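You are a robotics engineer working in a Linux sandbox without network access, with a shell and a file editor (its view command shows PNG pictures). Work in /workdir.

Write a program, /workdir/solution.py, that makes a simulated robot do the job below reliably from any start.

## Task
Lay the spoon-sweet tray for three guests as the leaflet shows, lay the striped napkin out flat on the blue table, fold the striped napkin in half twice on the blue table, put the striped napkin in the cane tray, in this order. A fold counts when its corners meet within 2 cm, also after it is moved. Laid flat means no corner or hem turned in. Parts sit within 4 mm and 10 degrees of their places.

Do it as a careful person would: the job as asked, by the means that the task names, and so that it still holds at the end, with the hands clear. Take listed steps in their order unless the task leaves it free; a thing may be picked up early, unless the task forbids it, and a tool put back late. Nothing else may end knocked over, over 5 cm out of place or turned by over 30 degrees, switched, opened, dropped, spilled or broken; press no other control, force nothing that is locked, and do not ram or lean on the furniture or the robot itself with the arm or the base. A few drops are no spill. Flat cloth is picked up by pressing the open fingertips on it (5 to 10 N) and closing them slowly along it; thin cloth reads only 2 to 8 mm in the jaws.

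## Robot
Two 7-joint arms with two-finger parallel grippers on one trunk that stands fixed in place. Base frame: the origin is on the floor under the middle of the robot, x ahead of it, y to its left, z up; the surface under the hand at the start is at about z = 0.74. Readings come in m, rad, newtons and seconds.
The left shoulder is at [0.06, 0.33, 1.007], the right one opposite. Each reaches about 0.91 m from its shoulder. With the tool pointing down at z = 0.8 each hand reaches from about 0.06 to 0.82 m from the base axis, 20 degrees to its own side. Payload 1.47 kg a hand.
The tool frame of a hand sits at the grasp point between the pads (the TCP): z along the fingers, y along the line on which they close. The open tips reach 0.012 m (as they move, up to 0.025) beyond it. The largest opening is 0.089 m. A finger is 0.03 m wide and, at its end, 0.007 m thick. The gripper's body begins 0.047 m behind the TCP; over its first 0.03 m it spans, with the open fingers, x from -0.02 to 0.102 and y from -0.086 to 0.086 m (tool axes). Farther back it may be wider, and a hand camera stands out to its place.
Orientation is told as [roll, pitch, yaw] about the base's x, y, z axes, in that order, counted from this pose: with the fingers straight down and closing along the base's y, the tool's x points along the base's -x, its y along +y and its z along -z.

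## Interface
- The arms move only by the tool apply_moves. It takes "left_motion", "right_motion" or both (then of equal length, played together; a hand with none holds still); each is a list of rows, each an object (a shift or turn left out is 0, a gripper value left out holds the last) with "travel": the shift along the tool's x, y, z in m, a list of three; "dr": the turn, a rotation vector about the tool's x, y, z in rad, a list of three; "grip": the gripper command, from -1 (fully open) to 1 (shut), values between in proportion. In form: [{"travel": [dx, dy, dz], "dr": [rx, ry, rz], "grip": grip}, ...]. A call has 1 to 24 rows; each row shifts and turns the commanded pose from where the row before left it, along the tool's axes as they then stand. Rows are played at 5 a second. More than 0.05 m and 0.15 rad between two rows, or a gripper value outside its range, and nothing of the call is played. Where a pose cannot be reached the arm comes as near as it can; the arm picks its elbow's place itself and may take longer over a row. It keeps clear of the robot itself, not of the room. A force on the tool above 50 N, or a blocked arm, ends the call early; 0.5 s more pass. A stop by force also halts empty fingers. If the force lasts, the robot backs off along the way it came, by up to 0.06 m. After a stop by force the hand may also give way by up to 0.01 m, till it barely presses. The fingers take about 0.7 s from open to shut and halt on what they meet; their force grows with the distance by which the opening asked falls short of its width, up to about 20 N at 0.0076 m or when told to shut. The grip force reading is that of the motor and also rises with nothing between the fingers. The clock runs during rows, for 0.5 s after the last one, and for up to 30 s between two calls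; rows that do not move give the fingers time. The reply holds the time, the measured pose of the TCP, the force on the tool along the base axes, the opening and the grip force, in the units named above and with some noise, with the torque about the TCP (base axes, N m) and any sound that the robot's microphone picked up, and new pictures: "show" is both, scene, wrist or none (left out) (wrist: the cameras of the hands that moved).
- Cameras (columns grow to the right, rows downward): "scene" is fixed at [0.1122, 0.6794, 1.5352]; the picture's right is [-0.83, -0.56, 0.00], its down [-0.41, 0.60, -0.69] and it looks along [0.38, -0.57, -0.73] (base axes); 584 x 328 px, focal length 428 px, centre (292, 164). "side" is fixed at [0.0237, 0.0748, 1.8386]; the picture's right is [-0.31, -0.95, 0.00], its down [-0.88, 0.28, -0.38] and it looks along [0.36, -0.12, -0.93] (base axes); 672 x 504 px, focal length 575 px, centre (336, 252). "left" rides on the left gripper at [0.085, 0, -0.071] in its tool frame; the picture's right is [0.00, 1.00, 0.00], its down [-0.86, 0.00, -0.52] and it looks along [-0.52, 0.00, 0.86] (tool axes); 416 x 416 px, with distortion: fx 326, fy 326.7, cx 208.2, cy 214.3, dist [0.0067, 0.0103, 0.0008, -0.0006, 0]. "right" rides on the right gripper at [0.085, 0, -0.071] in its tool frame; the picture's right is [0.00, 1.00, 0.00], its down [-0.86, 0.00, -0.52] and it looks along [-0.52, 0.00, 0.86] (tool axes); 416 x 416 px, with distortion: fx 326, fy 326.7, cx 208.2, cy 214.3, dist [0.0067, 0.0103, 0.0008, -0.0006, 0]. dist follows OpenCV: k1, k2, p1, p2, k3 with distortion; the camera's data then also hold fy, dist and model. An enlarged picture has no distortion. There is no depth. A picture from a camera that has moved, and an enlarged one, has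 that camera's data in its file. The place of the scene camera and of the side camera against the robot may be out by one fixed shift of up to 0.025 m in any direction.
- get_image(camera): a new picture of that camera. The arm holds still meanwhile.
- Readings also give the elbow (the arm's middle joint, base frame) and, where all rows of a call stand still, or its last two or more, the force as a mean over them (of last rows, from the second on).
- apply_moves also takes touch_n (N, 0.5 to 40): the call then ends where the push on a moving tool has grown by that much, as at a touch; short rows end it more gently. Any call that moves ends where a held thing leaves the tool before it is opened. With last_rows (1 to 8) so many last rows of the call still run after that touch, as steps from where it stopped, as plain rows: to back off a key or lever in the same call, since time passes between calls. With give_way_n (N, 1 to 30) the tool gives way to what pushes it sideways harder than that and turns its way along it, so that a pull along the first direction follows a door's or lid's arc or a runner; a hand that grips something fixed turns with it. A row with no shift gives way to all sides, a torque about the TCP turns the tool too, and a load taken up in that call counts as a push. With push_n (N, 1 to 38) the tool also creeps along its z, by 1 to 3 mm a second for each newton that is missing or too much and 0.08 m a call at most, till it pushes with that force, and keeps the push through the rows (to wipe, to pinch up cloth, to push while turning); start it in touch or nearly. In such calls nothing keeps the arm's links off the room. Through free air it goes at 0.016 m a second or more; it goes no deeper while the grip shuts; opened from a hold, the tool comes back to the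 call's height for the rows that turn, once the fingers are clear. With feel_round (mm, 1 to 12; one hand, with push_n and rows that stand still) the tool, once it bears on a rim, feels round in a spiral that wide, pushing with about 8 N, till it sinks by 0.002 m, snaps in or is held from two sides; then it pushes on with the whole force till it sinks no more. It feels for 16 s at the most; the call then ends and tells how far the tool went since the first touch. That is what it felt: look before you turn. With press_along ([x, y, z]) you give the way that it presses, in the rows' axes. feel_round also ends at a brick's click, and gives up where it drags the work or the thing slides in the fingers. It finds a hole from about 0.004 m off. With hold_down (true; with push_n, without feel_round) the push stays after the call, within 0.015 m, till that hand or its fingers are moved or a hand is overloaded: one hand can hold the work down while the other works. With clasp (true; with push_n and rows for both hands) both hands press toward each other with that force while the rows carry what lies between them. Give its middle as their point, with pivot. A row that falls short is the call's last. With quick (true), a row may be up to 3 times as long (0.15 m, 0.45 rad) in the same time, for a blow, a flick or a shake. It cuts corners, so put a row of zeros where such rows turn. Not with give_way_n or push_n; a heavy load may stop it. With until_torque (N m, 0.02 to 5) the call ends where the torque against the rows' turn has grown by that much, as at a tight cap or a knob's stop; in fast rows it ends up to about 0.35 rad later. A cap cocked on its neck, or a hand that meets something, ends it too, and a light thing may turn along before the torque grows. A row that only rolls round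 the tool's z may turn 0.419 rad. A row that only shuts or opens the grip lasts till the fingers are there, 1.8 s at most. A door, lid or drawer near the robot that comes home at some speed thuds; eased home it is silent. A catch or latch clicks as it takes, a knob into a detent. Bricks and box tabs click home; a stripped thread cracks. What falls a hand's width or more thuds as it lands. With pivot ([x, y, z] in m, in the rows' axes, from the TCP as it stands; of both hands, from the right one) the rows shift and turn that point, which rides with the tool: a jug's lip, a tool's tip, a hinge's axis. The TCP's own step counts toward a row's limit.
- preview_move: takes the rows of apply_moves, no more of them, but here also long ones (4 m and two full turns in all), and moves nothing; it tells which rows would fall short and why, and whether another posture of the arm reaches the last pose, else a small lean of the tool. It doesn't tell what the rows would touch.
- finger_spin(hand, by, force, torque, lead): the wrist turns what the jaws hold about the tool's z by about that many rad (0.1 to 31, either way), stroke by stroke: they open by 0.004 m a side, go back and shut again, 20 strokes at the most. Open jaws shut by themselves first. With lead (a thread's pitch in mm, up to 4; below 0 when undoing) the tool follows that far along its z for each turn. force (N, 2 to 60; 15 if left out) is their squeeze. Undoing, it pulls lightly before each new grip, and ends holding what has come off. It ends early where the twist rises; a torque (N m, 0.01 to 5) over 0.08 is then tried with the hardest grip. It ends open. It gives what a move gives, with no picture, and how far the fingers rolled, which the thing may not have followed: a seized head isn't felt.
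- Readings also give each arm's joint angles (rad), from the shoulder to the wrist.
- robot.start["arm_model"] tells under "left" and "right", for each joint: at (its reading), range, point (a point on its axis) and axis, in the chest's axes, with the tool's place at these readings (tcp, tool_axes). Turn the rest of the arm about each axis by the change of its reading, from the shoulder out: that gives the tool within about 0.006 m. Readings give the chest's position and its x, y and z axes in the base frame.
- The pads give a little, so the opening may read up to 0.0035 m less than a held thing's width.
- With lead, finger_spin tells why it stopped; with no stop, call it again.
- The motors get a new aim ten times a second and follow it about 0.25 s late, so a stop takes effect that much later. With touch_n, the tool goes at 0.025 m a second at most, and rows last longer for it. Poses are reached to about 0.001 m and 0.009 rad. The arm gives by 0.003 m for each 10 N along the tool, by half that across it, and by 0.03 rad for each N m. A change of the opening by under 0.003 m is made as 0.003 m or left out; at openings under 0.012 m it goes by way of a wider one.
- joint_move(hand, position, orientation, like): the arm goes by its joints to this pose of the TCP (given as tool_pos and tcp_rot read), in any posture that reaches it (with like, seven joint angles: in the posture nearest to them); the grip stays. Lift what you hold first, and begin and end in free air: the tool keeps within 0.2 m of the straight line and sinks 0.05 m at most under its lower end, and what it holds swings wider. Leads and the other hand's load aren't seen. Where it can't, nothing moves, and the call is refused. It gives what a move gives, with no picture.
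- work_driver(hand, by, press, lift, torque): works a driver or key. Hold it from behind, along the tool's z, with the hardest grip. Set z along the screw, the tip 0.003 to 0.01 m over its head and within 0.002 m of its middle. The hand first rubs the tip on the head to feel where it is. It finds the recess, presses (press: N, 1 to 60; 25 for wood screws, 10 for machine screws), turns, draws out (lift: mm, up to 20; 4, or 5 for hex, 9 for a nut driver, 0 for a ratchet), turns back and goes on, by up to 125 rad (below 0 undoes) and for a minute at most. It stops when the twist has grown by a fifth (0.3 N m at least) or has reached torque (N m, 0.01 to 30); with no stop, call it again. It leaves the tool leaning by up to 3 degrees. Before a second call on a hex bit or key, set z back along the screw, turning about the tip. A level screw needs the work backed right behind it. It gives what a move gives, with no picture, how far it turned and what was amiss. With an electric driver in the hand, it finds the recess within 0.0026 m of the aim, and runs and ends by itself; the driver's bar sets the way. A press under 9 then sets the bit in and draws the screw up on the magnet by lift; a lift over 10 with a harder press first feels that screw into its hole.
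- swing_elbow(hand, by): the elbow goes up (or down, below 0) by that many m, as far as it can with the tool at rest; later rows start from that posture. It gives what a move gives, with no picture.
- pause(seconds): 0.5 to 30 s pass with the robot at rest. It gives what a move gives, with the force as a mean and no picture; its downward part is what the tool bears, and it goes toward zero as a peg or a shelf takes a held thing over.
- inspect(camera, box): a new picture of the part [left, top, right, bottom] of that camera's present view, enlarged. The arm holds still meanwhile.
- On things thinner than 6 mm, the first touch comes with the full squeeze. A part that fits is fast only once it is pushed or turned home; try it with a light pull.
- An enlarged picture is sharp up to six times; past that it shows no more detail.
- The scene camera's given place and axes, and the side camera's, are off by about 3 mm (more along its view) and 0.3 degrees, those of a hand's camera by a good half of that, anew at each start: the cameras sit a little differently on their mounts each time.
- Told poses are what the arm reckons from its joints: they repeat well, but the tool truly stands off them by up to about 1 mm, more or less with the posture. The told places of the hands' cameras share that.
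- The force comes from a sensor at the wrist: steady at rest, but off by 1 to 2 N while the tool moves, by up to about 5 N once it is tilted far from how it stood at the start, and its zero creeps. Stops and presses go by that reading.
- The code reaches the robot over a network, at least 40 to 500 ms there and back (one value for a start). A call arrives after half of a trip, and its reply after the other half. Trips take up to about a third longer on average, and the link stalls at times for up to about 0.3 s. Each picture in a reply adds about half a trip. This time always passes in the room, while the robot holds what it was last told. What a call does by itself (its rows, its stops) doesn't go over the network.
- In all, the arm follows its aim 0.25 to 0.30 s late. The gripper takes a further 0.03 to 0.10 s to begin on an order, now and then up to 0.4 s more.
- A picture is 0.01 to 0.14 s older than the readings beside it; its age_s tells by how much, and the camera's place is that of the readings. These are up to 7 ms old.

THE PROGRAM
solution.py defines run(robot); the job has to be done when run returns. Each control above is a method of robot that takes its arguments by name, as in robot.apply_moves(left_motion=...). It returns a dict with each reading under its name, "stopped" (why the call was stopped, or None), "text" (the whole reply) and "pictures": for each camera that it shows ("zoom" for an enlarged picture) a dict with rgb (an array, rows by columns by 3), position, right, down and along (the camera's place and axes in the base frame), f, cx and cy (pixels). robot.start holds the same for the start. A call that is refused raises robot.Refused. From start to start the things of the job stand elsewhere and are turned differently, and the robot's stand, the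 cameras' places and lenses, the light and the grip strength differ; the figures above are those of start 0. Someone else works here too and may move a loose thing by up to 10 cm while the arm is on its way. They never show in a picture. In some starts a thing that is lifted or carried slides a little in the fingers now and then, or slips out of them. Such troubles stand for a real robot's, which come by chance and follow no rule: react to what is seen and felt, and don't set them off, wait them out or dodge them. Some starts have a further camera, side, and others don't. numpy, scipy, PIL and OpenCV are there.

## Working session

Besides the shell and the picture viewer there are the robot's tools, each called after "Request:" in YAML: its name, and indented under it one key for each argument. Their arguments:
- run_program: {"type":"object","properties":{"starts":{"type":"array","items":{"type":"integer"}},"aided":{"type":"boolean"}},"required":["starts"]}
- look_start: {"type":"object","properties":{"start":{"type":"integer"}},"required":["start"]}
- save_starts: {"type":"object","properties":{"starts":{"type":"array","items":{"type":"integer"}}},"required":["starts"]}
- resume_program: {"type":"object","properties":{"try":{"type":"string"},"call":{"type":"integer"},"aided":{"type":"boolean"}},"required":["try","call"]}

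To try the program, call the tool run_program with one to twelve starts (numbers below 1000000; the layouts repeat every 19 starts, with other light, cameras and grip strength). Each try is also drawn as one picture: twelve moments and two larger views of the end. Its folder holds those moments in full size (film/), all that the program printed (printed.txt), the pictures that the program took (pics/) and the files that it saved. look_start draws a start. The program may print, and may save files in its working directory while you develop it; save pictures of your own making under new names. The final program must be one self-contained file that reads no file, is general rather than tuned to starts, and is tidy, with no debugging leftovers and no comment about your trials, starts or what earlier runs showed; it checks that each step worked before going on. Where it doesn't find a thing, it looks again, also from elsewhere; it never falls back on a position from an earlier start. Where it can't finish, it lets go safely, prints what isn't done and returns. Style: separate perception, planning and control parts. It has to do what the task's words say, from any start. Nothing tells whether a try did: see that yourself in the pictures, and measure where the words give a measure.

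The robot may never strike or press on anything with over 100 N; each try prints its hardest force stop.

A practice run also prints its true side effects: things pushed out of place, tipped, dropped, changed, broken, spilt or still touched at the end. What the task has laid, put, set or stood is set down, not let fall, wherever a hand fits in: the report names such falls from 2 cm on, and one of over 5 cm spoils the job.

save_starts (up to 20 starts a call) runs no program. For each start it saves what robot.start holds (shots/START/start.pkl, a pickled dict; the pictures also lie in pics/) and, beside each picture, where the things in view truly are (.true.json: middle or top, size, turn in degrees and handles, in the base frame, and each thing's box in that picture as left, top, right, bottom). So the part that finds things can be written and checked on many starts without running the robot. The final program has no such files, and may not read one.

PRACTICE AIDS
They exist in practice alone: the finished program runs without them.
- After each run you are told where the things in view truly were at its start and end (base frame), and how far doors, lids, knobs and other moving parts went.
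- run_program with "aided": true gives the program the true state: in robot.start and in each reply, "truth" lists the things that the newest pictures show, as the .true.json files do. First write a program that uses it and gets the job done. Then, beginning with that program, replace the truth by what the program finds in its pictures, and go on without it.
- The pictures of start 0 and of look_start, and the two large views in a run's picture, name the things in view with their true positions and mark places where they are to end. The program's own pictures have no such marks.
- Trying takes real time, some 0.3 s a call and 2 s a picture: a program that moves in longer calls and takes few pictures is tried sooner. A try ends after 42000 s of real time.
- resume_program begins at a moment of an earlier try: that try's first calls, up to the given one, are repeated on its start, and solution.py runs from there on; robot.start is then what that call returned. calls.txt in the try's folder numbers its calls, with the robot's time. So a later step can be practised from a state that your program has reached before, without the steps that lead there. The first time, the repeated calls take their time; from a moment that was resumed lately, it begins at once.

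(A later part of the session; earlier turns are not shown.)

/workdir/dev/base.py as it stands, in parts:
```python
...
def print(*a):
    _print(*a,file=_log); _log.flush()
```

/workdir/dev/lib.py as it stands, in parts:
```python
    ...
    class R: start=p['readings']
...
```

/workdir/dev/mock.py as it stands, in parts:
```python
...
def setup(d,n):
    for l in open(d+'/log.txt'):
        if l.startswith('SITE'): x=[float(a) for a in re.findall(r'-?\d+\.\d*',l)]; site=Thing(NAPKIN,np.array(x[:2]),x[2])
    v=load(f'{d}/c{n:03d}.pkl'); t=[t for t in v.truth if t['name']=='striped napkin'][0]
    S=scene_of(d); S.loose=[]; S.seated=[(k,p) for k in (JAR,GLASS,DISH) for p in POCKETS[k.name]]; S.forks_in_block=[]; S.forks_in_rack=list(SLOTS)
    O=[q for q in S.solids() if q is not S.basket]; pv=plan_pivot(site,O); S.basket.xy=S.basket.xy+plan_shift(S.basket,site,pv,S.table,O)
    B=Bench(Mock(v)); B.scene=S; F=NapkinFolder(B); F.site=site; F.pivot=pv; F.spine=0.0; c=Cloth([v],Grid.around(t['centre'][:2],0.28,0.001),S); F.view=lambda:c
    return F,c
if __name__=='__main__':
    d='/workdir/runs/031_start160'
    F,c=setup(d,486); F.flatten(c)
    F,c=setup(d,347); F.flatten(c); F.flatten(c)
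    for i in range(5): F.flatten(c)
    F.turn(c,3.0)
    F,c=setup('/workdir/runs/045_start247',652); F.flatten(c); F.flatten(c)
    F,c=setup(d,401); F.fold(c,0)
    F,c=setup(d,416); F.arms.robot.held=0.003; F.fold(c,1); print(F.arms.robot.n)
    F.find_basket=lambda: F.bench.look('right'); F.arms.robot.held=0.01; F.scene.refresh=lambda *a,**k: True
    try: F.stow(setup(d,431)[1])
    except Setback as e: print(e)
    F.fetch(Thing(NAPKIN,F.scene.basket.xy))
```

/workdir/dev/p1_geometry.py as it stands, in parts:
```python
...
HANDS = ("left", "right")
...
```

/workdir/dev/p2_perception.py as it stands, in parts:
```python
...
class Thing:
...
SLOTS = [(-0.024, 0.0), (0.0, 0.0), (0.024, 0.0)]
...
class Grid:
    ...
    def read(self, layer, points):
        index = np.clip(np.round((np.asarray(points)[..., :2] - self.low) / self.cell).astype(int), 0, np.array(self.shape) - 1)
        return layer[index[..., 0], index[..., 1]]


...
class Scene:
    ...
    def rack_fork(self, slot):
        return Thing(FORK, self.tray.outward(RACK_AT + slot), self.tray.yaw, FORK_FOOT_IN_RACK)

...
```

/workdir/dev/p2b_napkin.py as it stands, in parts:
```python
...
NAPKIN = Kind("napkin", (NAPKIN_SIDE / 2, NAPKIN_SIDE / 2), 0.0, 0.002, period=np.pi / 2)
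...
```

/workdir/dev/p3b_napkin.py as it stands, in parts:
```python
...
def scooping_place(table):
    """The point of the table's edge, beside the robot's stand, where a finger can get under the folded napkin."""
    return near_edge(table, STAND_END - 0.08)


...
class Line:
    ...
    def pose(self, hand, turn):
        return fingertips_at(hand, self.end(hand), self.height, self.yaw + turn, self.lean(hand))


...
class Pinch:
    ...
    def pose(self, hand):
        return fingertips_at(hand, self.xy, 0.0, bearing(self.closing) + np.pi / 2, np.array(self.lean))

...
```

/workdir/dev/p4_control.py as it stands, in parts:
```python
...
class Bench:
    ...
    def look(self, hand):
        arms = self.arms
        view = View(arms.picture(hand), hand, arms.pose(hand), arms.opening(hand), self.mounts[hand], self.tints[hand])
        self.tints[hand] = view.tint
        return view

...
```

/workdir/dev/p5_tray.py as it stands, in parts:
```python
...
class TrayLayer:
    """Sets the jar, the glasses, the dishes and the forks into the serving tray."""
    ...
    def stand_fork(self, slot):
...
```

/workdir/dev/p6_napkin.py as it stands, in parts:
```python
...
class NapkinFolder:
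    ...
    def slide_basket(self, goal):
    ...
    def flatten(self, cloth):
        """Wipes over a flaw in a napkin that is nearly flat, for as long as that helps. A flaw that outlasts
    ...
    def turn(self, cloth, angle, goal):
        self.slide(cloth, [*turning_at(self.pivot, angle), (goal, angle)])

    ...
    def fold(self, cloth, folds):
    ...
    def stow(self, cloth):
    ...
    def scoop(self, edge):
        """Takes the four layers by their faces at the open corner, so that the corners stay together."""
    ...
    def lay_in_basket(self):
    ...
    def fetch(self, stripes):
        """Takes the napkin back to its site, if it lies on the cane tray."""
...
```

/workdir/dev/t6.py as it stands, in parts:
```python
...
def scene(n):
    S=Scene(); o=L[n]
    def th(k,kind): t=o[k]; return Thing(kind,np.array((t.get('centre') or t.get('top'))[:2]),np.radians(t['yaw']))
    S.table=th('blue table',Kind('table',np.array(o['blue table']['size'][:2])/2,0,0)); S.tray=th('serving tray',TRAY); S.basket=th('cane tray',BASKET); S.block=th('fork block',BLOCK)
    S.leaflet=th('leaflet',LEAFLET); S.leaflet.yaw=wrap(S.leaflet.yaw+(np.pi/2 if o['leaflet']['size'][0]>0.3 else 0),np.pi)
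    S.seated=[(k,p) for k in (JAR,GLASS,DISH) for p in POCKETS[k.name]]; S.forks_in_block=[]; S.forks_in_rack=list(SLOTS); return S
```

```bash
cd /workdir/dev; python3 - <<'E'
s=open('mock.py').read(); i=s.index("if __name__=='__main__':")
s=s[:i]+'''if __name__=='__main__':
    d='/workdir/runs/031_start160'
    F,c=setup(d,486); F.flatten(c)
    F,c=setup(d,347); F.flatten(c); F.flatten(c)
    for i in range(5): F.flatten(c)
    F.turn(c,3.0,F.site.xy)
    F,c=setup('/workdir/runs/045_start247',652); F.flatten(c); F.flatten(c)
    F,c=setup(d,401); F.fold(c,0)
    F,c=setup(d,416); F.arms.robot.held=0.003; F.spines=[1.57]; F.fold(c,1); print(F.arms.robot.n)
    F.find_basket=lambda: F.bench.look('right'); F.arms.robot.held=0.004; F.scene.refresh=lambda *a,**k: True
    try: F.stow(setup(d,431)[1])
    except Setback as e: print(e)
    F.scoop(scooping_place(F.scene.table)); F.lay_in_basket()
    F.fetch(Thing(NAPKIN,F.scene.basket.xy))
    try: F.slide_basket(F.scene.basket.xy+0.05)
    except Setback as e: print(e)
    T=TrayLayer(F.bench); S=F.scene; S.forks_in_block=list(SLOTS); S.forks_in_rack=[]; F.arms.robot.held=0.0102; F.bench.calibrated=set(HANDS); F.arms.robot.floor=0.113; S.align_tray=lambda *a:True
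    _f=F.arms.force; F.arms.force=lambda h: -4000*max(0,(F.arms.pose(h).xy-S.rack_fork(SLOTS[0]).xy)@F.arms.pose(h).R[:2,1]-0.0135)*F.arms.pose(h).R[:,1]
    T.stand_fork(SLOTS[0])
'''
open('mock.py','w').write(s)
E
OMP_NUM_THREADS=1 python3 mock.py 2>&1 | cut -c1-150 | tail -22
```

```text
FLIP Line(middle=array([ 0.4384, -0.2224]), yaw=0.5, span=0.256551148888087, height=0.008, tilt=0.0, splay=0.0) 0.02106599019391843
PINCH l2.0 r2.0 0.02106599019391843 Style(opening=0.038, push=6, cover=0.55, inset=0.0, turn=0.0)
FOLD Line(middle=array([ 0.4817, -0.095 ]), yaw=-0.013437370084099287, span=0.2596967601768364, height=0.1726223942579885, tilt=0.0, splay=0.0) Line(m
PINCH l2.0 r2.0 0.012755747587283789 Style(opening=0.037, push=7, cover=1.0, inset=0.008, turn=0.0)
FOLD Line(middle=array([ 0.4834, -0.0248]), yaw=-0.03923347681349787, span=0.12319968245895534, height=0.17125612693580236, tilt=0.0, splay=0.06) Line
PINCH l3.0 0.01244194968204726 Style(opening=0.044, push=8, cover=1.0, inset=0.008, turn=0.0)
PINCH l3.0 r3.0 0.01244194968204726 Style(opening=0.044, push=8, cover=1.0, inset=0.008, turn=0.0) CLAMP right
14
TURN right -0.5803766096327365 0.018835995151344848
it was moved
SCOOP 4.0
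STOW <lib.Pose object at 0x7faa80fd35b0> 0.03700521816912149
PINCH r4.0 0.040457460719032584 Style(opening=0.05, push=10, cover=1.0, inset=0.0, turn=0.0)
RIM 0.004 [0.05 0.05]
PLAN fork Transfer(hand='left', tilt=0.0, pick=<lib.Pose object at 0x7faa80fd0d70>, place=<lib.Pose object at 0x7faa80fd2f20>, cost=np.float64(0.30016
Traceback (most recent call last):
  File "/workdir/dev/mock.py", line 56, in <module>
    T.stand_fork(SLOTS[0])
    ~~~~~~~~~~~~^^^^^^^^^^
  File "src", line 1860, in stand_fork
  File "src", line 1977, in pick
lib.Setback: the fingers met something
```

```bash
cd /workdir/dev; sed -i 's/F.arms.robot.floor=0.113; /F.arms.robot.floor=0.1; _p=T.put; T.put=lambda *a:(setattr(F.arms.robot,"floor",0.113),_p(*a)); /' mock.py; OMP_NUM_THREADS=1 python3 mock.py 2>&1 | cut -c1-150 | tail -4
```

```text
PLAN fork Transfer(hand='left', tilt=0.0, pick=<lib.Pose object at 0x7f92f27b4d70>, place=<lib.Pose object at 0x7f92f27b6f20>, cost=np.float64(0.30016
TINES [ 0.    -0.    96.905]
DOWN fork 0 [0. 0.] 0.0 0.01609499999999997
ROCK 13.5 2.7999999999998657 -11.500000000000028
```

Request:
run_program:
  starts: [292,293,294,295,296,297,298,299,300,301,302,309]
  aided: true

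```text
start 292: the program ran to its end; ended at 1448 s after 706 calls; force stops 0; side effects: none; picture: runs/066_start292/film.png
truly, at the start (base frame, m): serving tray middle [0.59, 0.126, 0.761], turned -176.0 degrees; guest glass middle [0.709, 0.383, 0.778], turned 109.0 degrees; sweet dish middle [0.377, 0.187, 0.756], turned -134.0 degrees; sweet fork middle [0.383, 0.074, 0.8], turned -92.0 degrees; guest glass middle [0.629, 0.423, 0.778], turned 74.0 degrees; sweet dish middle [0.421, 0.289, 0.756], turned -155.0 degrees; sweet fork middle [0.382, 0.05, 0.8], turned -92.0 degrees; guest glass middle [0.513, 0.368, 0.778], turned 163.0 degrees; sweet dish middle [0.415, 0.507, 0.756], turned -98.0 degrees; sweet fork middle [0.387, 0.026, 0.8], turned -92.0 degrees; fig sweet jar middle [0.395, -0.078, 0.774], turned 94.0 degrees; striped napkin middle [0.574, -0.196, 0.755], its own corners [[0.484, -0.122, 0.743], [0.498, -0.165, 0.741], [0.663, -0.242, 0.741], [0.672, -0.146, 0.741]], 31% lying open; blue table top [0.705, 0.0, 0.74], turned 90.0 degrees; fork block middle [0.385, 0.05, 0.757], turned -92.0 degrees; cane tray middle [0.516, -0.434, 0.751], turned -112.0 degrees
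truly, at the end (base frame, m): serving tray middle [0.59, 0.126, 0.761], turned -176.0 degrees; guest glass middle [0.633, 0.094, 0.786], turned 85.0 degrees; sweet dish middle [0.562, 0.16, 0.764], turned -144.0 degrees; sweet fork middle [0.489, 0.159, 0.808], turned -176.0 degrees; guest glass middle [0.697, 0.099, 0.786], turned 43.0 degrees; sweet dish middle [0.628, 0.164, 0.764], turned 174.0 degrees; sweet fork middle [0.512, 0.161, 0.808], turned 4.0 degrees; guest glass middle [0.567, 0.089, 0.786], turned 131.0 degrees; sweet dish middle [0.692, 0.169, 0.764], turned -158.0 degrees; sweet fork middle [0.465, 0.157, 0.808], turned 4.0 degrees; fig sweet jar middle [0.493, 0.084, 0.782], turned 109.0 degrees; striped napkin middle [0.443, -0.133, 0.747], its own corners [[0.335, -0.116, 0.741], [0.403, -0.215, 0.752], [0.404, -0.226, 0.741], [0.345, -0.103, 0.741]], 33% lying open; blue table top [0.705, 0.0, 0.74], turned 90.0 degrees; cane tray top [0.515, -0.434, 0.745], turned 69.0 degrees

start 293: the program ran to its end; ended at 1678 s after 728 calls; force stops 0; side effects: none; picture: runs/066_start293/film.png
truly, at the start (base frame, m): serving tray middle [0.651, 0.208, 0.761], turned 82.0 degrees; guest glass middle [0.498, 0.275, 0.778], turned -64.0 degrees; sweet dish middle [0.383, 0.398, 0.756], turned -40.0 degrees; sweet fork middle [0.391, 0.26, 0.8], turned -105.0 degrees; guest glass middle [0.53, 0.426, 0.778], turned 120.0 degrees; sweet dish middle [0.522, 0.55, 0.756], turned -108.0 degrees; sweet fork middle [0.385, 0.236, 0.8], turned -105.0 degrees; guest glass middle [0.625, 0.441, 0.778], turned -11.0 degrees; sweet dish middle [0.485, 0.098, 0.756], turned -71.0 degrees; sweet fork middle [0.384, 0.212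, 0.8], turned -105.0 degrees; fig sweet jar middle [0.729, 0.46, 0.774], turned -23.0 degrees; striped napkin middle [0.568, -0.094, 0.754], its own corners [[0.496, 0.002, 0.741], [0.505, -0.051, 0.741], [0.653, -0.157, 0.741], [0.675, -0.054, 0.741]], 32% lying open; blue table top [0.705, 0.1, 0.74], turned 90.0 degrees; cane tray top [0.46, -0.329, 0.745], turned 80.0 degrees; cane tray middle [0.46, -0.329, 0.751], turned -100.0 degrees
truly, at the end (base frame, m): serving tray middle [0.651, 0.208, 0.761], turned 82.0 degrees; guest glass middle [0.618, 0.237, 0.786], turned -112.0 degrees; sweet dish middle [0.68, 0.162, 0.764], turned -107.0 degrees; sweet fork middle [0.696, 0.302, 0.808], turned -98.0 degrees; guest glass middle [0.601, 0.108, 0.786], turned 42.0 degrees; sweet dish middle [0.671, 0.098, 0.764], turned 169.0 degrees; sweet fork middle [0.699, 0.325, 0.808], turned 82.0 degrees; guest glass middle [0.61, 0.172, 0.786], turned -88.0 degrees; sweet dish middle [0.687, 0.227, 0.764], turned -100.0 degrees; sweet fork middle [0.693, 0.277, 0.808], turned 82.0 degrees; fig sweet jar middle [0.629, 0.311, 0.782], turned -35.0 degrees; striped napkin middle [0.458, -0.088, 0.747], its own corners [[0.366, -0.18, 0.748], [0.595, -0.164, 0.751], [0.484, 0.076, 0.757], [0.337, -0.121, 0.748]], 62% lying open; blue table top [0.705, 0.1, 0.74], turned 90.0 degrees; cane tray top [0.46, -0.33, 0.745], turned 81.0 degrees

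start 294: the program ran to its end; ended at 1819 s after 907 calls; force stops 0; side effects: none; picture: runs/066_start294/film.png
truly, at the start (base frame, m): serving tray middle [0.475, 0.11, 0.761], turned 83.0 degrees; guest glass middle [0.462, 0.503, 0.778], turned -168.0 degrees; sweet dish middle [0.505, 0.406, 0.756], turned -30.0 degrees; sweet fork middle [0.335, 0.031, 0.8], turned -97.0 degrees; guest glass middle [0.293, 0.155, 0.778], turned 68.0 degrees; sweet dish middle [0.29, 0.471, 0.756], turned 27.0 degrees; sweet fork middle [0.333, 0.007, 0.8], turned -97.0 degrees; guest glass middle [0.613, 0.295, 0.778], turned -95.0 degrees; sweet dish middle [0.257, 0.045, 0.756], turned -92.0 degrees; fig sweet jar middle [0.345, 0.361, 0.774], turned -122.0 degrees; striped napkin middle [0.466, -0.163, 0.755], its own corners [[0.364, -0.108, 0.741], [0.402, -0.151, 0.741], [0.569, -0.194, 0.741], [0.53, -0.083, 0.741]], 31% lying open; blue table top [0.555, 0.0, 0.74], turned 90.0 degrees; cane tray top [0.454, -0.473, 0.745], turned 126.0 degrees; fork block middle [0.335, 0.007, 0.757], turned -97.0 degrees; cane tray middle [0.454, -0.473, 0.751], turned -54.0 degrees; leaflet middle [0.767, 0.157, 0.873], turned -94.0 degrees
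truly, at the end (base frame, m): serving tray middle [0.475, 0.11, 0.761], turned 83.0 degrees; guest glass middle [0.426, 0.011, 0.786], turned 101.0 degrees; sweet dish middle [0.506, 0.068, 0.764], turned -102.0 degrees; sweet fork middle [0.525, 0.204, 0.808], turned 83.0 degrees; guest glass middle [0.443, 0.14, 0.786], turned 52.0 degrees; sweet dish middle [0.497, 0.004, 0.764], turned -60.0 degrees; sweet fork middle [0.522, 0.18, 0.808], turned -97.0 degrees; guest glass middle [0.435, 0.076, 0.786], turned -156.0 degrees; sweet dish middle [0.512, 0.13, 0.764], turned -74.0 degrees; sweet fork middle [0.529, 0.228, 0.808], turned -97.0 degrees; fig sweet jar middle [0.451, 0.215, 0.782], turned -144.0 degrees; striped napkin middle [0.423, -0.274, 0.745], its own corners [[0.471, -0.091, 0.741], [0.566, -0.332, 0.741], [0.363, -0.42, 0.742], [0.261, -0.242, 0.741]], 79% lying open; blue table top [0.555, 0.0, 0.74], turned 90.0 degrees; cane tray top [0.452, -0.473, 0.745], turned 126.0 degrees; cane tray middle [0.452, -0.473, 0.751], turned -54.0 degrees

start 295: the program ran to its end; ended at 1659 s after 814 calls; force stops 0; side effects: none; picture: runs/066_start295/film.png
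truly, at the start (base frame, m): serving tray middle [0.49, 0.172, 0.761], turned 93.0 degrees; guest glass middle [0.345, 0.267, 0.778], turned -20.0 degrees; sweet dish middle [0.253, 0.487, 0.756], turned -87.0 degrees; sweet fork middle [0.326, 0.16, 0.8], turned -77.0 degrees; guest glass middle [0.366, 0.458, 0.778], turned -129.0 degrees; sweet dish middle [0.245, 0.258, 0.756], turned 72.0 degrees; sweet fork middle [0.332, 0.136, 0.8], turned -77.0 degrees; guest glass middle [0.669, 0.42, 0.778], turned 86.0 degrees; sweet dish middle [0.242, -0.049, 0.756], turned 64.0 degrees; sweet fork middle [0.342, 0.114, 0.8], turned -77.0 degrees; fig sweet jar middle [0.339, -0.063, 0.774], turned 80.0 degrees; striped napkin middle [0.462, -0.177, 0.755], its own corners [[0.355, -0.131, 0.741], [0.386, -0.174, 0.741], [0.557, -0.199, 0.741], [0.511, -0.081, 0.741]], 32% lying open; blue table top [0.555, 0.0, 0.74], turned 90.0 degrees; cane tray top [0.312, -0.42, 0.745], turned 85.0 degrees; fork block middle [0.334, 0.137, 0.757], turned -77.0 degrees; cane tray middle [0.312, -0.42, 0.751], turned -95.0 degrees
truly, at the end (base frame, m): serving tray middle [0.49, 0.172, 0.761], turned 93.0 degrees; guest glass middle [0.452, 0.195, 0.786], turned -51.0 degrees; sweet dish middle [0.53, 0.067, 0.764], turned -175.0 degrees; sweet fork middle [0.522, 0.296, 0.808], turned 93.0 degrees; guest glass middle [0.461, 0.064, 0.786], turned 149.0 degrees; sweet dish middle [0.522, 0.198, 0.764], turned 140.0 degrees; sweet fork middle [0.526, 0.249, 0.808], turned -87.0 degrees; guest glass middle [0.457, 0.13, 0.786], turned 18.0 degrees; sweet dish middle [0.526, 0.132, 0.764], turned 88.0 degrees; sweet fork middle [0.525, 0.273, 0.808], turned -87.0 degrees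; fig sweet jar middle [0.449, 0.269, 0.782], turned 128.0 degrees; striped napkin middle [0.433, -0.218, 0.743], its own corners [[0.616, -0.276, 0.741], [0.389, -0.315, 0.765], [0.247, -0.163, 0.741], [0.485, -0.078, 0.764]], 89% lying open; blue table top [0.555, 0.0, 0.74], turned 90.0 degrees; cane tray top [0.312, -0.419, 0.745], turned 85.0 degrees; cane tray middle [0.312, -0.419, 0.751], turned -95.0 degrees

start 296: the program ran to its end; ended at 1608 s after 798 calls; force stops 0; side effects: none; picture: runs/066_start296/film.png
truly, at the start (base frame, m): serving tray middle [0.482, 0.072, 0.761], turned 94.0 degrees; guest glass middle [0.336, 0.218, 0.778], turned 171.0 degrees; sweet dish middle [0.223, 0.32, 0.756], turned 101.0 degrees; sweet fork middle [0.287, -0.017, 0.8], turned -121.0 degrees; guest glass middle [0.441, 0.291, 0.778], turned -178.0 degrees; sweet dish middle [0.2, 0.152, 0.756], turned 153.0 degrees; sweet fork middle [0.275, -0.037, 0.8], turned -121.0 degrees; guest glass middle [0.612, 0.31, 0.778], turned 138.0 degrees; sweet dish middle [0.249, -0.154, 0.756], turned 73.0 degrees; sweet fork middle [0.267, -0.061, 0.8], turned -121.0 degrees; fig sweet jar middle [0.335, 0.07, 0.774], turned -103.0 degrees; striped napkin middle [0.431, -0.24, 0.755], its own corners [[0.339, -0.176, 0.741], [0.362, -0.22, 0.741], [0.525, -0.277, 0.741], [0.466, -0.127, 0.741]], 35% lying open; blue table top [0.555, -0.1, 0.74], turned 90.0 degrees; cane tray top [0.342, -0.549, 0.745], turned 101.0 degrees; leaflet middle [0.734, 0.01, 0.873], turned -100.0 degrees; fork block middle [0.277, -0.039, 0.757], turned -121.0 degrees
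truly, at the end (base frame, m): serving tray middle [0.482, 0.072, 0.761], turned 94.0 degrees; guest glass middle [0.444, 0.095, 0.786], turned 150.0 degrees; sweet dish middle [0.525, -0.031, 0.764], turned 154.0 degrees; sweet fork middle [0.514, 0.174, 0.808], turned 94.0 degrees; guest glass middle [0.448, 0.031, 0.786], turned 130.0 degrees; sweet dish middle [0.515, 0.099, 0.764], turned 136.0 degrees; sweet fork middle [0.517, 0.149, 0.808], turned -86.0 degrees; guest glass middle [0.453, -0.034, 0.786], turned 83.0 degrees; sweet dish middle [0.521, 0.035, 0.764], turned 96.0 degrees; sweet fork middle [0.512, 0.197, 0.808], turned -86.0 degrees; fig sweet jar middle [0.441, 0.17, 0.782], turned -79.0 degrees; striped napkin middle [0.418, -0.272, 0.743], its own corners [[0.36, -0.45, 0.743], [0.56, -0.329, 0.745], [0.44, -0.118, 0.743], [0.246, -0.207, 0.741]], 82% lying open; blue table top [0.555, -0.1, 0.74], turned 90.0 degrees; cane tray top [0.343, -0.551, 0.745], turned 101.0 degrees; cane tray middle [0.343, -0.551, 0.751], turned -79.0 degrees

start 297: the program ran to its end; ended at 1806 s after 930 calls; force stops 0; side effects: none; picture: runs/066_start297/film.png
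truly, at the start (base frame, m): serving tray middle [0.576, 0.188, 0.761], turned -91.0 degrees; guest glass middle [0.485, 0.5, 0.778], turned 63.0 degrees; sweet dish middle [0.655, 0.618, 0.756], turned 164.0 degrees; sweet fork middle [0.331, 0.151, 0.8], turned -97.0 degrees; guest glass middle [0.347, 0.513, 0.778], turned -124.0 degrees; sweet dish middle [0.445, 0.378, 0.756], turned -93.0 degrees; sweet fork middle [0.328, 0.127, 0.8], turned -97.0 degrees; guest glass middle [0.449, 0.246, 0.778], turned 61.0 degrees; sweet dish middle [0.355, 0.366, 0.756], turned 163.0 degrees; sweet fork middle [0.33, 0.103, 0.8], turned -97.0 degrees; fig sweet jar middle [0.441, 0.144, 0.774], turned -108.0 degrees; striped napkin middle [0.508, -0.041, 0.756], its own corners [[0.399, 0.0, 0.741], [0.44, -0.036, 0.741], [0.592, -0.049, 0.741], [0.527, 0.047, 0.769]], 33% lying open; blue table top [0.655, 0.1, 0.74], turned 90.0 degrees; cane tray top [0.416, -0.315, 0.745], turned 100.0 degrees; fork block middle [0.331, 0.127, 0.757], turned -97.0 degrees; cane tray middle [0.416, -0.315, 0.751], turned -80.0 degrees
truly, at the end (base frame, m): serving tray middle [0.575, 0.188, 0.761], turned -92.0 degrees; guest glass middle [0.612, 0.227, 0.786], turned -19.0 degrees; sweet dish middle [0.545, 0.294, 0.767], turned 82.0 degrees; sweet fork middle [0.539, 0.09, 0.808], turned 88.0 degrees; guest glass middle [0.613, 0.292, 0.786], turned 155.0 degrees; sweet dish middle [0.539, 0.166, 0.764], turned -153.0 degrees; sweet fork middle [0.54, 0.069, 0.808], turned -91.0 degrees; guest glass middle [0.611, 0.162, 0.786], turned 25.0 degrees; sweet dish middle [0.542, 0.231, 0.764], turned 107.0 degrees; sweet fork middle [0.54, 0.114, 0.808], turned -92.0 degrees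; fig sweet jar middle [0.61, 0.089, 0.782], turned -104.0 degrees; striped napkin middle [0.415, -0.153, 0.744], its own corners [[0.344, -0.21, 0.747], [0.355, -0.221, 0.746], [0.365, -0.225, 0.743], [0.364, -0.216, 0.758]], 26% lying open; blue table top [0.655, 0.1, 0.74], turned 90.0 degrees; cane tray top [0.415, -0.316, 0.745], turned 100.0 degrees

start 298: the program ran to its end; ended at 1453 s after 676 calls; force stops 0; side effects: none; picture: runs/066_start298/film.png
truly, at the start (base frame, m): serving tray middle [0.46, 0.054, 0.761], turned -85.0 degrees; guest glass middle [0.29, 0.212, 0.778], turned -11.0 degrees; sweet dish middle [0.356, 0.381, 0.756], turned 0.0 degrees; sweet fork middle [0.235, -0.066, 0.8], turned -67.0 degrees; guest glass middle [0.612, 0.421, 0.778], turned -18.0 degrees; sweet dish middle [0.515, 0.477, 0.756], turned 86.0 degrees; sweet fork middle [0.244, -0.088, 0.8], turned -67.0 degrees; guest glass middle [0.473, 0.35, 0.778], turned 53.0 degrees; sweet dish middle [0.299, 0.076, 0.756], turned 1.0 degrees; sweet fork middle [0.258, -0.109, 0.8], turned -67.0 degrees; fig sweet jar middle [0.387, 0.279, 0.774], turned -122.0 degrees; striped napkin middle [0.386, -0.23, 0.754], its own corners [[0.285, -0.172, 0.742], [0.305, -0.214, 0.741], [0.479, -0.256, 0.741], [0.47, -0.152, 0.741]], 31% lying open; blue table top [0.555, -0.05, 0.74], turned 90.0 degrees; cane tray top [0.404, -0.491, 0.745], turned 56.0 degrees; leaflet middle [0.751, 0.151, 0.873], turned -88.0 degrees; fork block middle [0.246, -0.087, 0.757], turned -67.0 degrees
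truly, at the end (base frame, m): serving tray middle [0.46, 0.054, 0.761], turned -85.0 degrees; guest glass middle [0.497, 0.032, 0.786], turned -26.0 degrees; sweet dish middle [0.422, 0.09, 0.764], turned -55.0 degrees; sweet fork middle [0.429, -0.024, 0.808], turned -85.0 degrees; guest glass middle [0.485, 0.162, 0.786], turned -82.0 degrees; sweet dish middle [0.416, 0.156, 0.764], turned 26.0 degrees; sweet fork middle [0.438, -0.07, 0.808], turned -85.0 degrees; guest glass middle [0.491, 0.097, 0.786], turned -7.0 degrees; sweet dish middle [0.429, 0.026, 0.764], turned 0.0 degrees; sweet fork middle [0.437, -0.047, 0.808], turned -85.0 degrees; fig sweet jar middle [0.505, -0.043, 0.782], turned -151.0 degrees; striped napkin middle [0.458, -0.254, 0.748], its own corners [[0.428, -0.219, 0.757], [0.491, -0.123, 0.769], [0.565, -0.353, 0.757], [0.345, -0.374, 0.741]], 48% lying open; blue table top [0.555, -0.05, 0.74], turned 90.0 degrees; cane tray top [0.406, -0.492, 0.745], turned 56.0 degrees; cane tray middle [0.406, -0.492, 0.751], turned -124.0 degrees

start 299: the program ran to its end; ended at 2247 s after 1216 calls; force stops 0; side effects: none; picture: runs/066_start299/film.png
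truly, at the start (base frame, m): serving tray middle [0.49, 0.22, 0.761], turned -82.0 degrees; guest glass middle [0.334, 0.264, 0.778], turned 159.0 degrees; sweet dish middle [0.371, 0.656, 0.756], turned -76.0 degrees; sweet fork middle [0.226, 0.169, 0.8], turned -67.0 degrees; guest glass middle [0.384, 0.421, 0.778], turned -19.0 degrees; sweet dish middle [0.293, 0.362, 0.756], turned 50.0 degrees; sweet fork middle [0.236, 0.147, 0.8], turned -67.0 degrees; guest glass middle [0.479, 0.512, 0.778], turned -142.0 degrees; sweet dish middle [0.255, 0.276, 0.756], turned -90.0 degrees; sweet fork middle [0.25, 0.127, 0.8], turned -67.0 degrees; fig sweet jar middle [0.352, 0.046, 0.774], turned 79.0 degrees; striped napkin middle [0.408, -0.04, 0.755], its own corners [[0.292, -0.006, 0.747], [0.336, -0.038, 0.741], [0.518, -0.048, 0.741], [0.461, 0.059, 0.741]], 33% lying open; blue table top [0.555, 0.1, 0.74], turned 90.0 degrees; cane tray top [0.317, -0.27, 0.745], turned 84.0 degrees; cane tray middle [0.317, -0.27, 0.751], turned -96.0 degrees; leaflet middle [0.757, 0.227, 0.873], turned -100.0 degrees
truly, at the end (base frame, m): serving tray middle [0.49, 0.22, 0.761], turned -82.0 degrees; guest glass middle [0.529, 0.2, 0.786], turned 143.0 degrees; sweet dish middle [0.442, 0.317, 0.764], turned -163.0 degrees; sweet fork middle [0.469, 0.141, 0.808], turned 98.0 degrees; guest glass middle [0.519, 0.265, 0.786], turned -94.0 degrees; sweet dish middle [0.449, 0.253, 0.764], turned -73.0 degrees; sweet fork middle [0.475, 0.094, 0.808], turned -82.0 degrees; guest glass middle [0.512, 0.328, 0.786], turned 140.0 degrees; sweet dish middle [0.458, 0.189, 0.764], turned 161.0 degrees; sweet fork middle [0.471, 0.117, 0.808], turned -82.0 degrees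; fig sweet jar middle [0.539, 0.126, 0.782], turned 101.0 degrees; striped napkin middle [0.423, -0.094, 0.745], its own corners [[0.543, -0.219, 0.746], [0.484, 0.035, 0.75], [0.388, 0.035, 0.746], [0.441, -0.195, 0.746]], 57% lying open; blue table top [0.555, 0.1, 0.74], turned 90.0 degrees; cane tray top [0.317, -0.273, 0.745], turned 84.0 degrees

start 300: the program ran to its end; ended at 1614 s after 758 calls; force stops 0; side effects: none; picture: runs/066_start300/film.png
truly, at the start (base frame, m): serving tray middle [0.658, 0.056, 0.761], turned -92.0 degrees; guest glass middle [0.807, 0.348, 0.778], turned -80.0 degrees; sweet dish middle [0.539, 0.336, 0.756], turned 100.0 degrees; sweet fork middle [0.41, 0.04, 0.8], turned -93.0 degrees; guest glass middle [0.536, 0.435, 0.778], turned 32.0 degrees; sweet dish middle [0.484, 0.045, 0.756], turned 100.0 degrees; sweet fork middle [0.408, 0.016, 0.8], turned -93.0 degrees; guest glass middle [0.484, 0.209, 0.778], turned -150.0 degrees; sweet dish middle [0.387, 0.223, 0.756], turned 50.0 degrees; sweet fork middle [0.413, -0.008, 0.8], turned -93.0 degrees; fig sweet jar middle [0.619, 0.304, 0.774], turned 93.0 degrees; striped napkin middle [0.548, -0.224, 0.755], its own corners [[0.434, -0.187, 0.741], [0.478, -0.226, 0.741], [0.643, -0.228, 0.741], [0.606, -0.13, 0.741]], 31% lying open; blue table top [0.705, -0.05, 0.74], turned 90.0 degrees; cane tray top [0.561, -0.462, 0.745], turned 94.0 degrees; fork block middle [0.411, 0.016, 0.757], turned -93.0 degrees; cane tray middle [0.561, -0.462, 0.751], turned -86.0 degrees
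truly, at the end (base frame, m): serving tray middle [0.659, 0.056, 0.761], turned -92.0 degrees; guest glass middle [0.696, 0.095, 0.786], turned -178.0 degrees; sweet dish middle [0.626, 0.098, 0.764], turned 49.0 degrees; sweet fork middle [0.616, -0.04, 0.808], turned -92.0 degrees; guest glass middle [0.698, 0.16, 0.786], turned -45.0 degrees; sweet dish middle [0.624, 0.034, 0.764], turned 79.0 degrees; sweet fork middle [0.616, -0.016, 0.808], turned -92.0 degrees; guest glass middle [0.692, 0.031, 0.786], turned 118.0 degrees; sweet dish middle [0.629, 0.163, 0.764], turned 19.0 degrees; sweet fork middle [0.621, -0.065, 0.808], turned 88.0 degrees; fig sweet jar middle [0.691, -0.044, 0.782], turned 97.0 degrees; striped napkin middle [0.532, -0.224, 0.749], its own corners [[0.469, -0.287, 0.741], [0.518, -0.272, 0.741], [0.553, -0.298, 0.741], [0.553, -0.283, 0.751]], 23% lying open; blue table top [0.705, -0.05, 0.74], turned 90.0 degrees; cane tray top [0.563, -0.463, 0.745], turned 94.0 degrees

start 301: the program ran to its end; ended at 1622 s after 765 calls; force stops 0; side effects: none; picture: runs/066_start301/film.png
truly, at the start (base frame, m): serving tray middle [0.589, 0.185, 0.761], turned -93.0 degrees; guest glass middle [0.452, 0.304, 0.778], turned 138.0 degrees; sweet dish middle [0.39, 0.423, 0.756], turned 8.0 degrees; sweet fork middle [0.329, 0.05, 0.8], turned -51.0 degrees; guest glass middle [0.692, 0.42, 0.778], turned 90.0 degrees; sweet dish middle [0.332, 0.333, 0.756], turned -60.0 degrees; sweet fork middle [0.344, 0.031, 0.8], turned -51.0 degrees; guest glass middle [0.484, 0.423, 0.778], turned -129.0 degrees; sweet dish middle [0.371, 0.182, 0.756], turned -125.0 degrees; sweet fork middle [0.364, 0.016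, 0.8], turned -51.0 degrees; fig sweet jar middle [0.46, 0.071, 0.774], turned 23.0 degrees; striped napkin middle [0.529, -0.149, 0.756], its own corners [[0.44, -0.086, 0.741], [0.468, -0.131, 0.741], [0.629, -0.192, 0.741], [0.577, -0.061, 0.741]], 31% lying open; blue table top [0.655, 0.05, 0.74], turned 90.0 degrees; cane tray top [0.508, -0.385, 0.745], turned 120.0 degrees; fork block middle [0.346, 0.033, 0.757], turned -51.0 degrees; cane tray middle [0.508, -0.385, 0.751], turned -60.0 degrees
truly, at the end (base frame, m): serving tray middle [0.589, 0.185, 0.761], turned -93.0 degrees; guest glass middle [0.625, 0.158, 0.786], turned 95.0 degrees; sweet dish middle [0.559, 0.29, 0.764], turned -61.0 degrees; sweet fork middle [0.546, 0.113, 0.808], turned -93.0 degrees; guest glass middle [0.627, 0.223, 0.786], turned 17.0 degrees; sweet dish middle [0.557, 0.225, 0.764], turned -113.0 degrees; sweet fork middle [0.544, 0.064, 0.808], turned -93.0 degrees; guest glass middle [0.631, 0.287, 0.786], turned 157.0 degrees; sweet dish middle [0.553, 0.161, 0.764], turned -154.0 degrees; sweet fork middle [0.551, 0.087, 0.808], turned -93.0 degrees; fig sweet jar middle [0.62, 0.083, 0.782], turned 23.0 degrees; striped napkin middle [0.48, -0.15, 0.743], its own corners [[0.402, -0.329, 0.742], [0.614, -0.215, 0.75], [0.556, 0.013, 0.753], [0.309, -0.076, 0.741]], 92% lying open; blue table top [0.655, 0.05, 0.74], turned 90.0 degrees; cane tray top [0.509, -0.385, 0.745], turned 120.0 degrees

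start 302: the program ran to its end; ended at 1773 s after 881 calls; force stops 0; side effects: none; picture: runs/066_start302/film.png
truly, at the start (base frame, m): serving tray middle [0.507, 0.156, 0.761], turned -95.0 degrees; guest glass middle [0.638, 0.519, 0.778], turned -131.0 degrees; sweet dish middle [0.284, 0.322, 0.756], turned -142.0 degrees; sweet fork middle [0.256, 0.06, 0.8], turned -107.0 degrees; guest glass middle [0.552, 0.442, 0.778], turned 3.0 degrees; sweet dish middle [0.427, 0.437, 0.756], turned -121.0 degrees; sweet fork middle [0.249, 0.037, 0.8], turned -107.0 degrees; guest glass middle [0.383, 0.543, 0.778], turned 5.0 degrees; sweet dish middle [0.269, 0.227, 0.756], turned 175.0 degrees; sweet fork middle [0.247, 0.013, 0.8], turned -107.0 degrees; fig sweet jar middle [0.368, 0.13, 0.774], turned 1.0 degrees; striped napkin middle [0.403, -0.171, 0.755], its own corners [[0.322, -0.084, 0.741], [0.347, -0.137, 0.741], [0.49, -0.233, 0.741], [0.5, -0.122, 0.741]], 31% lying open; blue table top [0.555, 0.0, 0.74], turned 90.0 degrees; cane tray top [0.397, -0.445, 0.745], turned 77.0 degrees; fork block middle [0.251, 0.036, 0.757], turned -107.0 degrees; cane tray middle [0.397, -0.445, 0.751], turned -103.0 degrees
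truly, at the end (base frame, m): serving tray middle [0.507, 0.156, 0.761], turned -95.0 degrees; guest glass middle [0.553, 0.257, 0.786], turned -169.0 degrees; sweet dish middle [0.476, 0.199, 0.764], turned -167.0 degrees; sweet fork middle [0.466, 0.061, 0.808], turned 85.0 degrees; sweet dish middle [0.483, 0.262, 0.764], turned 170.0 degrees; sweet fork middle [0.463, 0.037, 0.808], turned -95.0 degrees; guest glass middle [0.547, 0.192, 0.786], turned -97.0 degrees; sweet dish middle [0.47, 0.135, 0.764], turned 150.0 degrees; sweet fork middle [0.467, 0.085, 0.808], turned -95.0 degrees; fig sweet jar middle [0.533, 0.053, 0.782], turned 6.0 degrees; striped napkin middle [0.39, -0.213, 0.745], its own corners [[0.325, -0.279, 0.748], [0.332, -0.28, 0.753], [0.335, -0.279, 0.741], [0.338, -0.264, 0.742]], 26% lying open; blue table top [0.555, 0.0, 0.74], turned 90.0 degrees; cane tray top [0.396, -0.445, 0.745], turned 76.0 degrees; cane tray middle [0.396, -0.445, 0.751], turned -104.0 degrees

start 309: the program ran to its end; ended at 1629 s after 752 calls; force stops 0; side effects: none; picture: runs/066_start309/film.png
truly, at the start (base frame, m): serving tray middle [0.5, 0.162, 0.761], turned -88.0 degrees; guest glass middle [0.548, 0.363, 0.778], turned 13.0 degrees; sweet dish middle [0.247, 0.571, 0.756], turned -149.0 degrees; sweet fork middle [0.229, 0.097, 0.8], turned -84.0 degrees; guest glass middle [0.446, 0.391, 0.778], turned -71.0 degrees; sweet dish middle [0.266, 0.238, 0.756], turned 27.0 degrees; sweet fork middle [0.232, 0.073, 0.8], turned -84.0 degrees; guest glass middle [0.665, 0.523, 0.778], turned -148.0 degrees; sweet dish middle [0.356, 0.393, 0.756], turned -42.0 degrees; sweet fork middle [0.239, 0.05,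 0.8], turned -84.0 degrees; fig sweet jar middle [0.368, 0.093, 0.774], turned 10.0 degrees; striped napkin middle [0.443, -0.072, 0.755], its own corners [[0.349, -0.006, 0.741], [0.369, -0.031, 0.741], [0.537, -0.113, 0.741], [0.535, -0.006, 0.741]], 31% lying open; blue table top [0.555, 0.05, 0.74], turned 90.0 degrees; cane tray top [0.367, -0.377, 0.745], turned 111.0 degrees; fork block middle [0.234, 0.074, 0.757], turned -84.0 degrees
truly, at the end (base frame, m): serving tray middle [0.5, 0.162, 0.761], turned -88.0 degrees; guest glass middle [0.538, 0.138, 0.786], turned -40.0 degrees; sweet dish middle [0.463, 0.264, 0.764], turned 117.0 degrees; guest glass middle [0.536, 0.204, 0.786], turned -136.0 degrees; sweet dish middle [0.468, 0.135, 0.764], turned 6.0 degrees; sweet fork middle [0.472, 0.039, 0.808], turned -88.0 degrees; guest glass middle [0.534, 0.267, 0.786], turned 134.0 degrees; sweet dish middle [0.465, 0.2, 0.764], turned -100.0 degrees; sweet fork middle [0.47, 0.061, 0.808], turned -88.0 degrees; fig sweet jar middle [0.539, 0.062, 0.782], turned 21.0 degrees; striped napkin middle [0.38, -0.216, 0.751], its own corners [[0.391, -0.142, 0.743], [0.348, -0.281, 0.742], [0.531, -0.269, 0.769], [0.379, -0.11, 0.742]], 33% lying open; blue table top [0.555, 0.05, 0.74], turned 90.0 degrees; cane tray top [0.363, -0.378, 0.745], turned 112.0 degrees; cane tray middle [0.363, -0.378, 0.751], turned -68.0 degrees
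```

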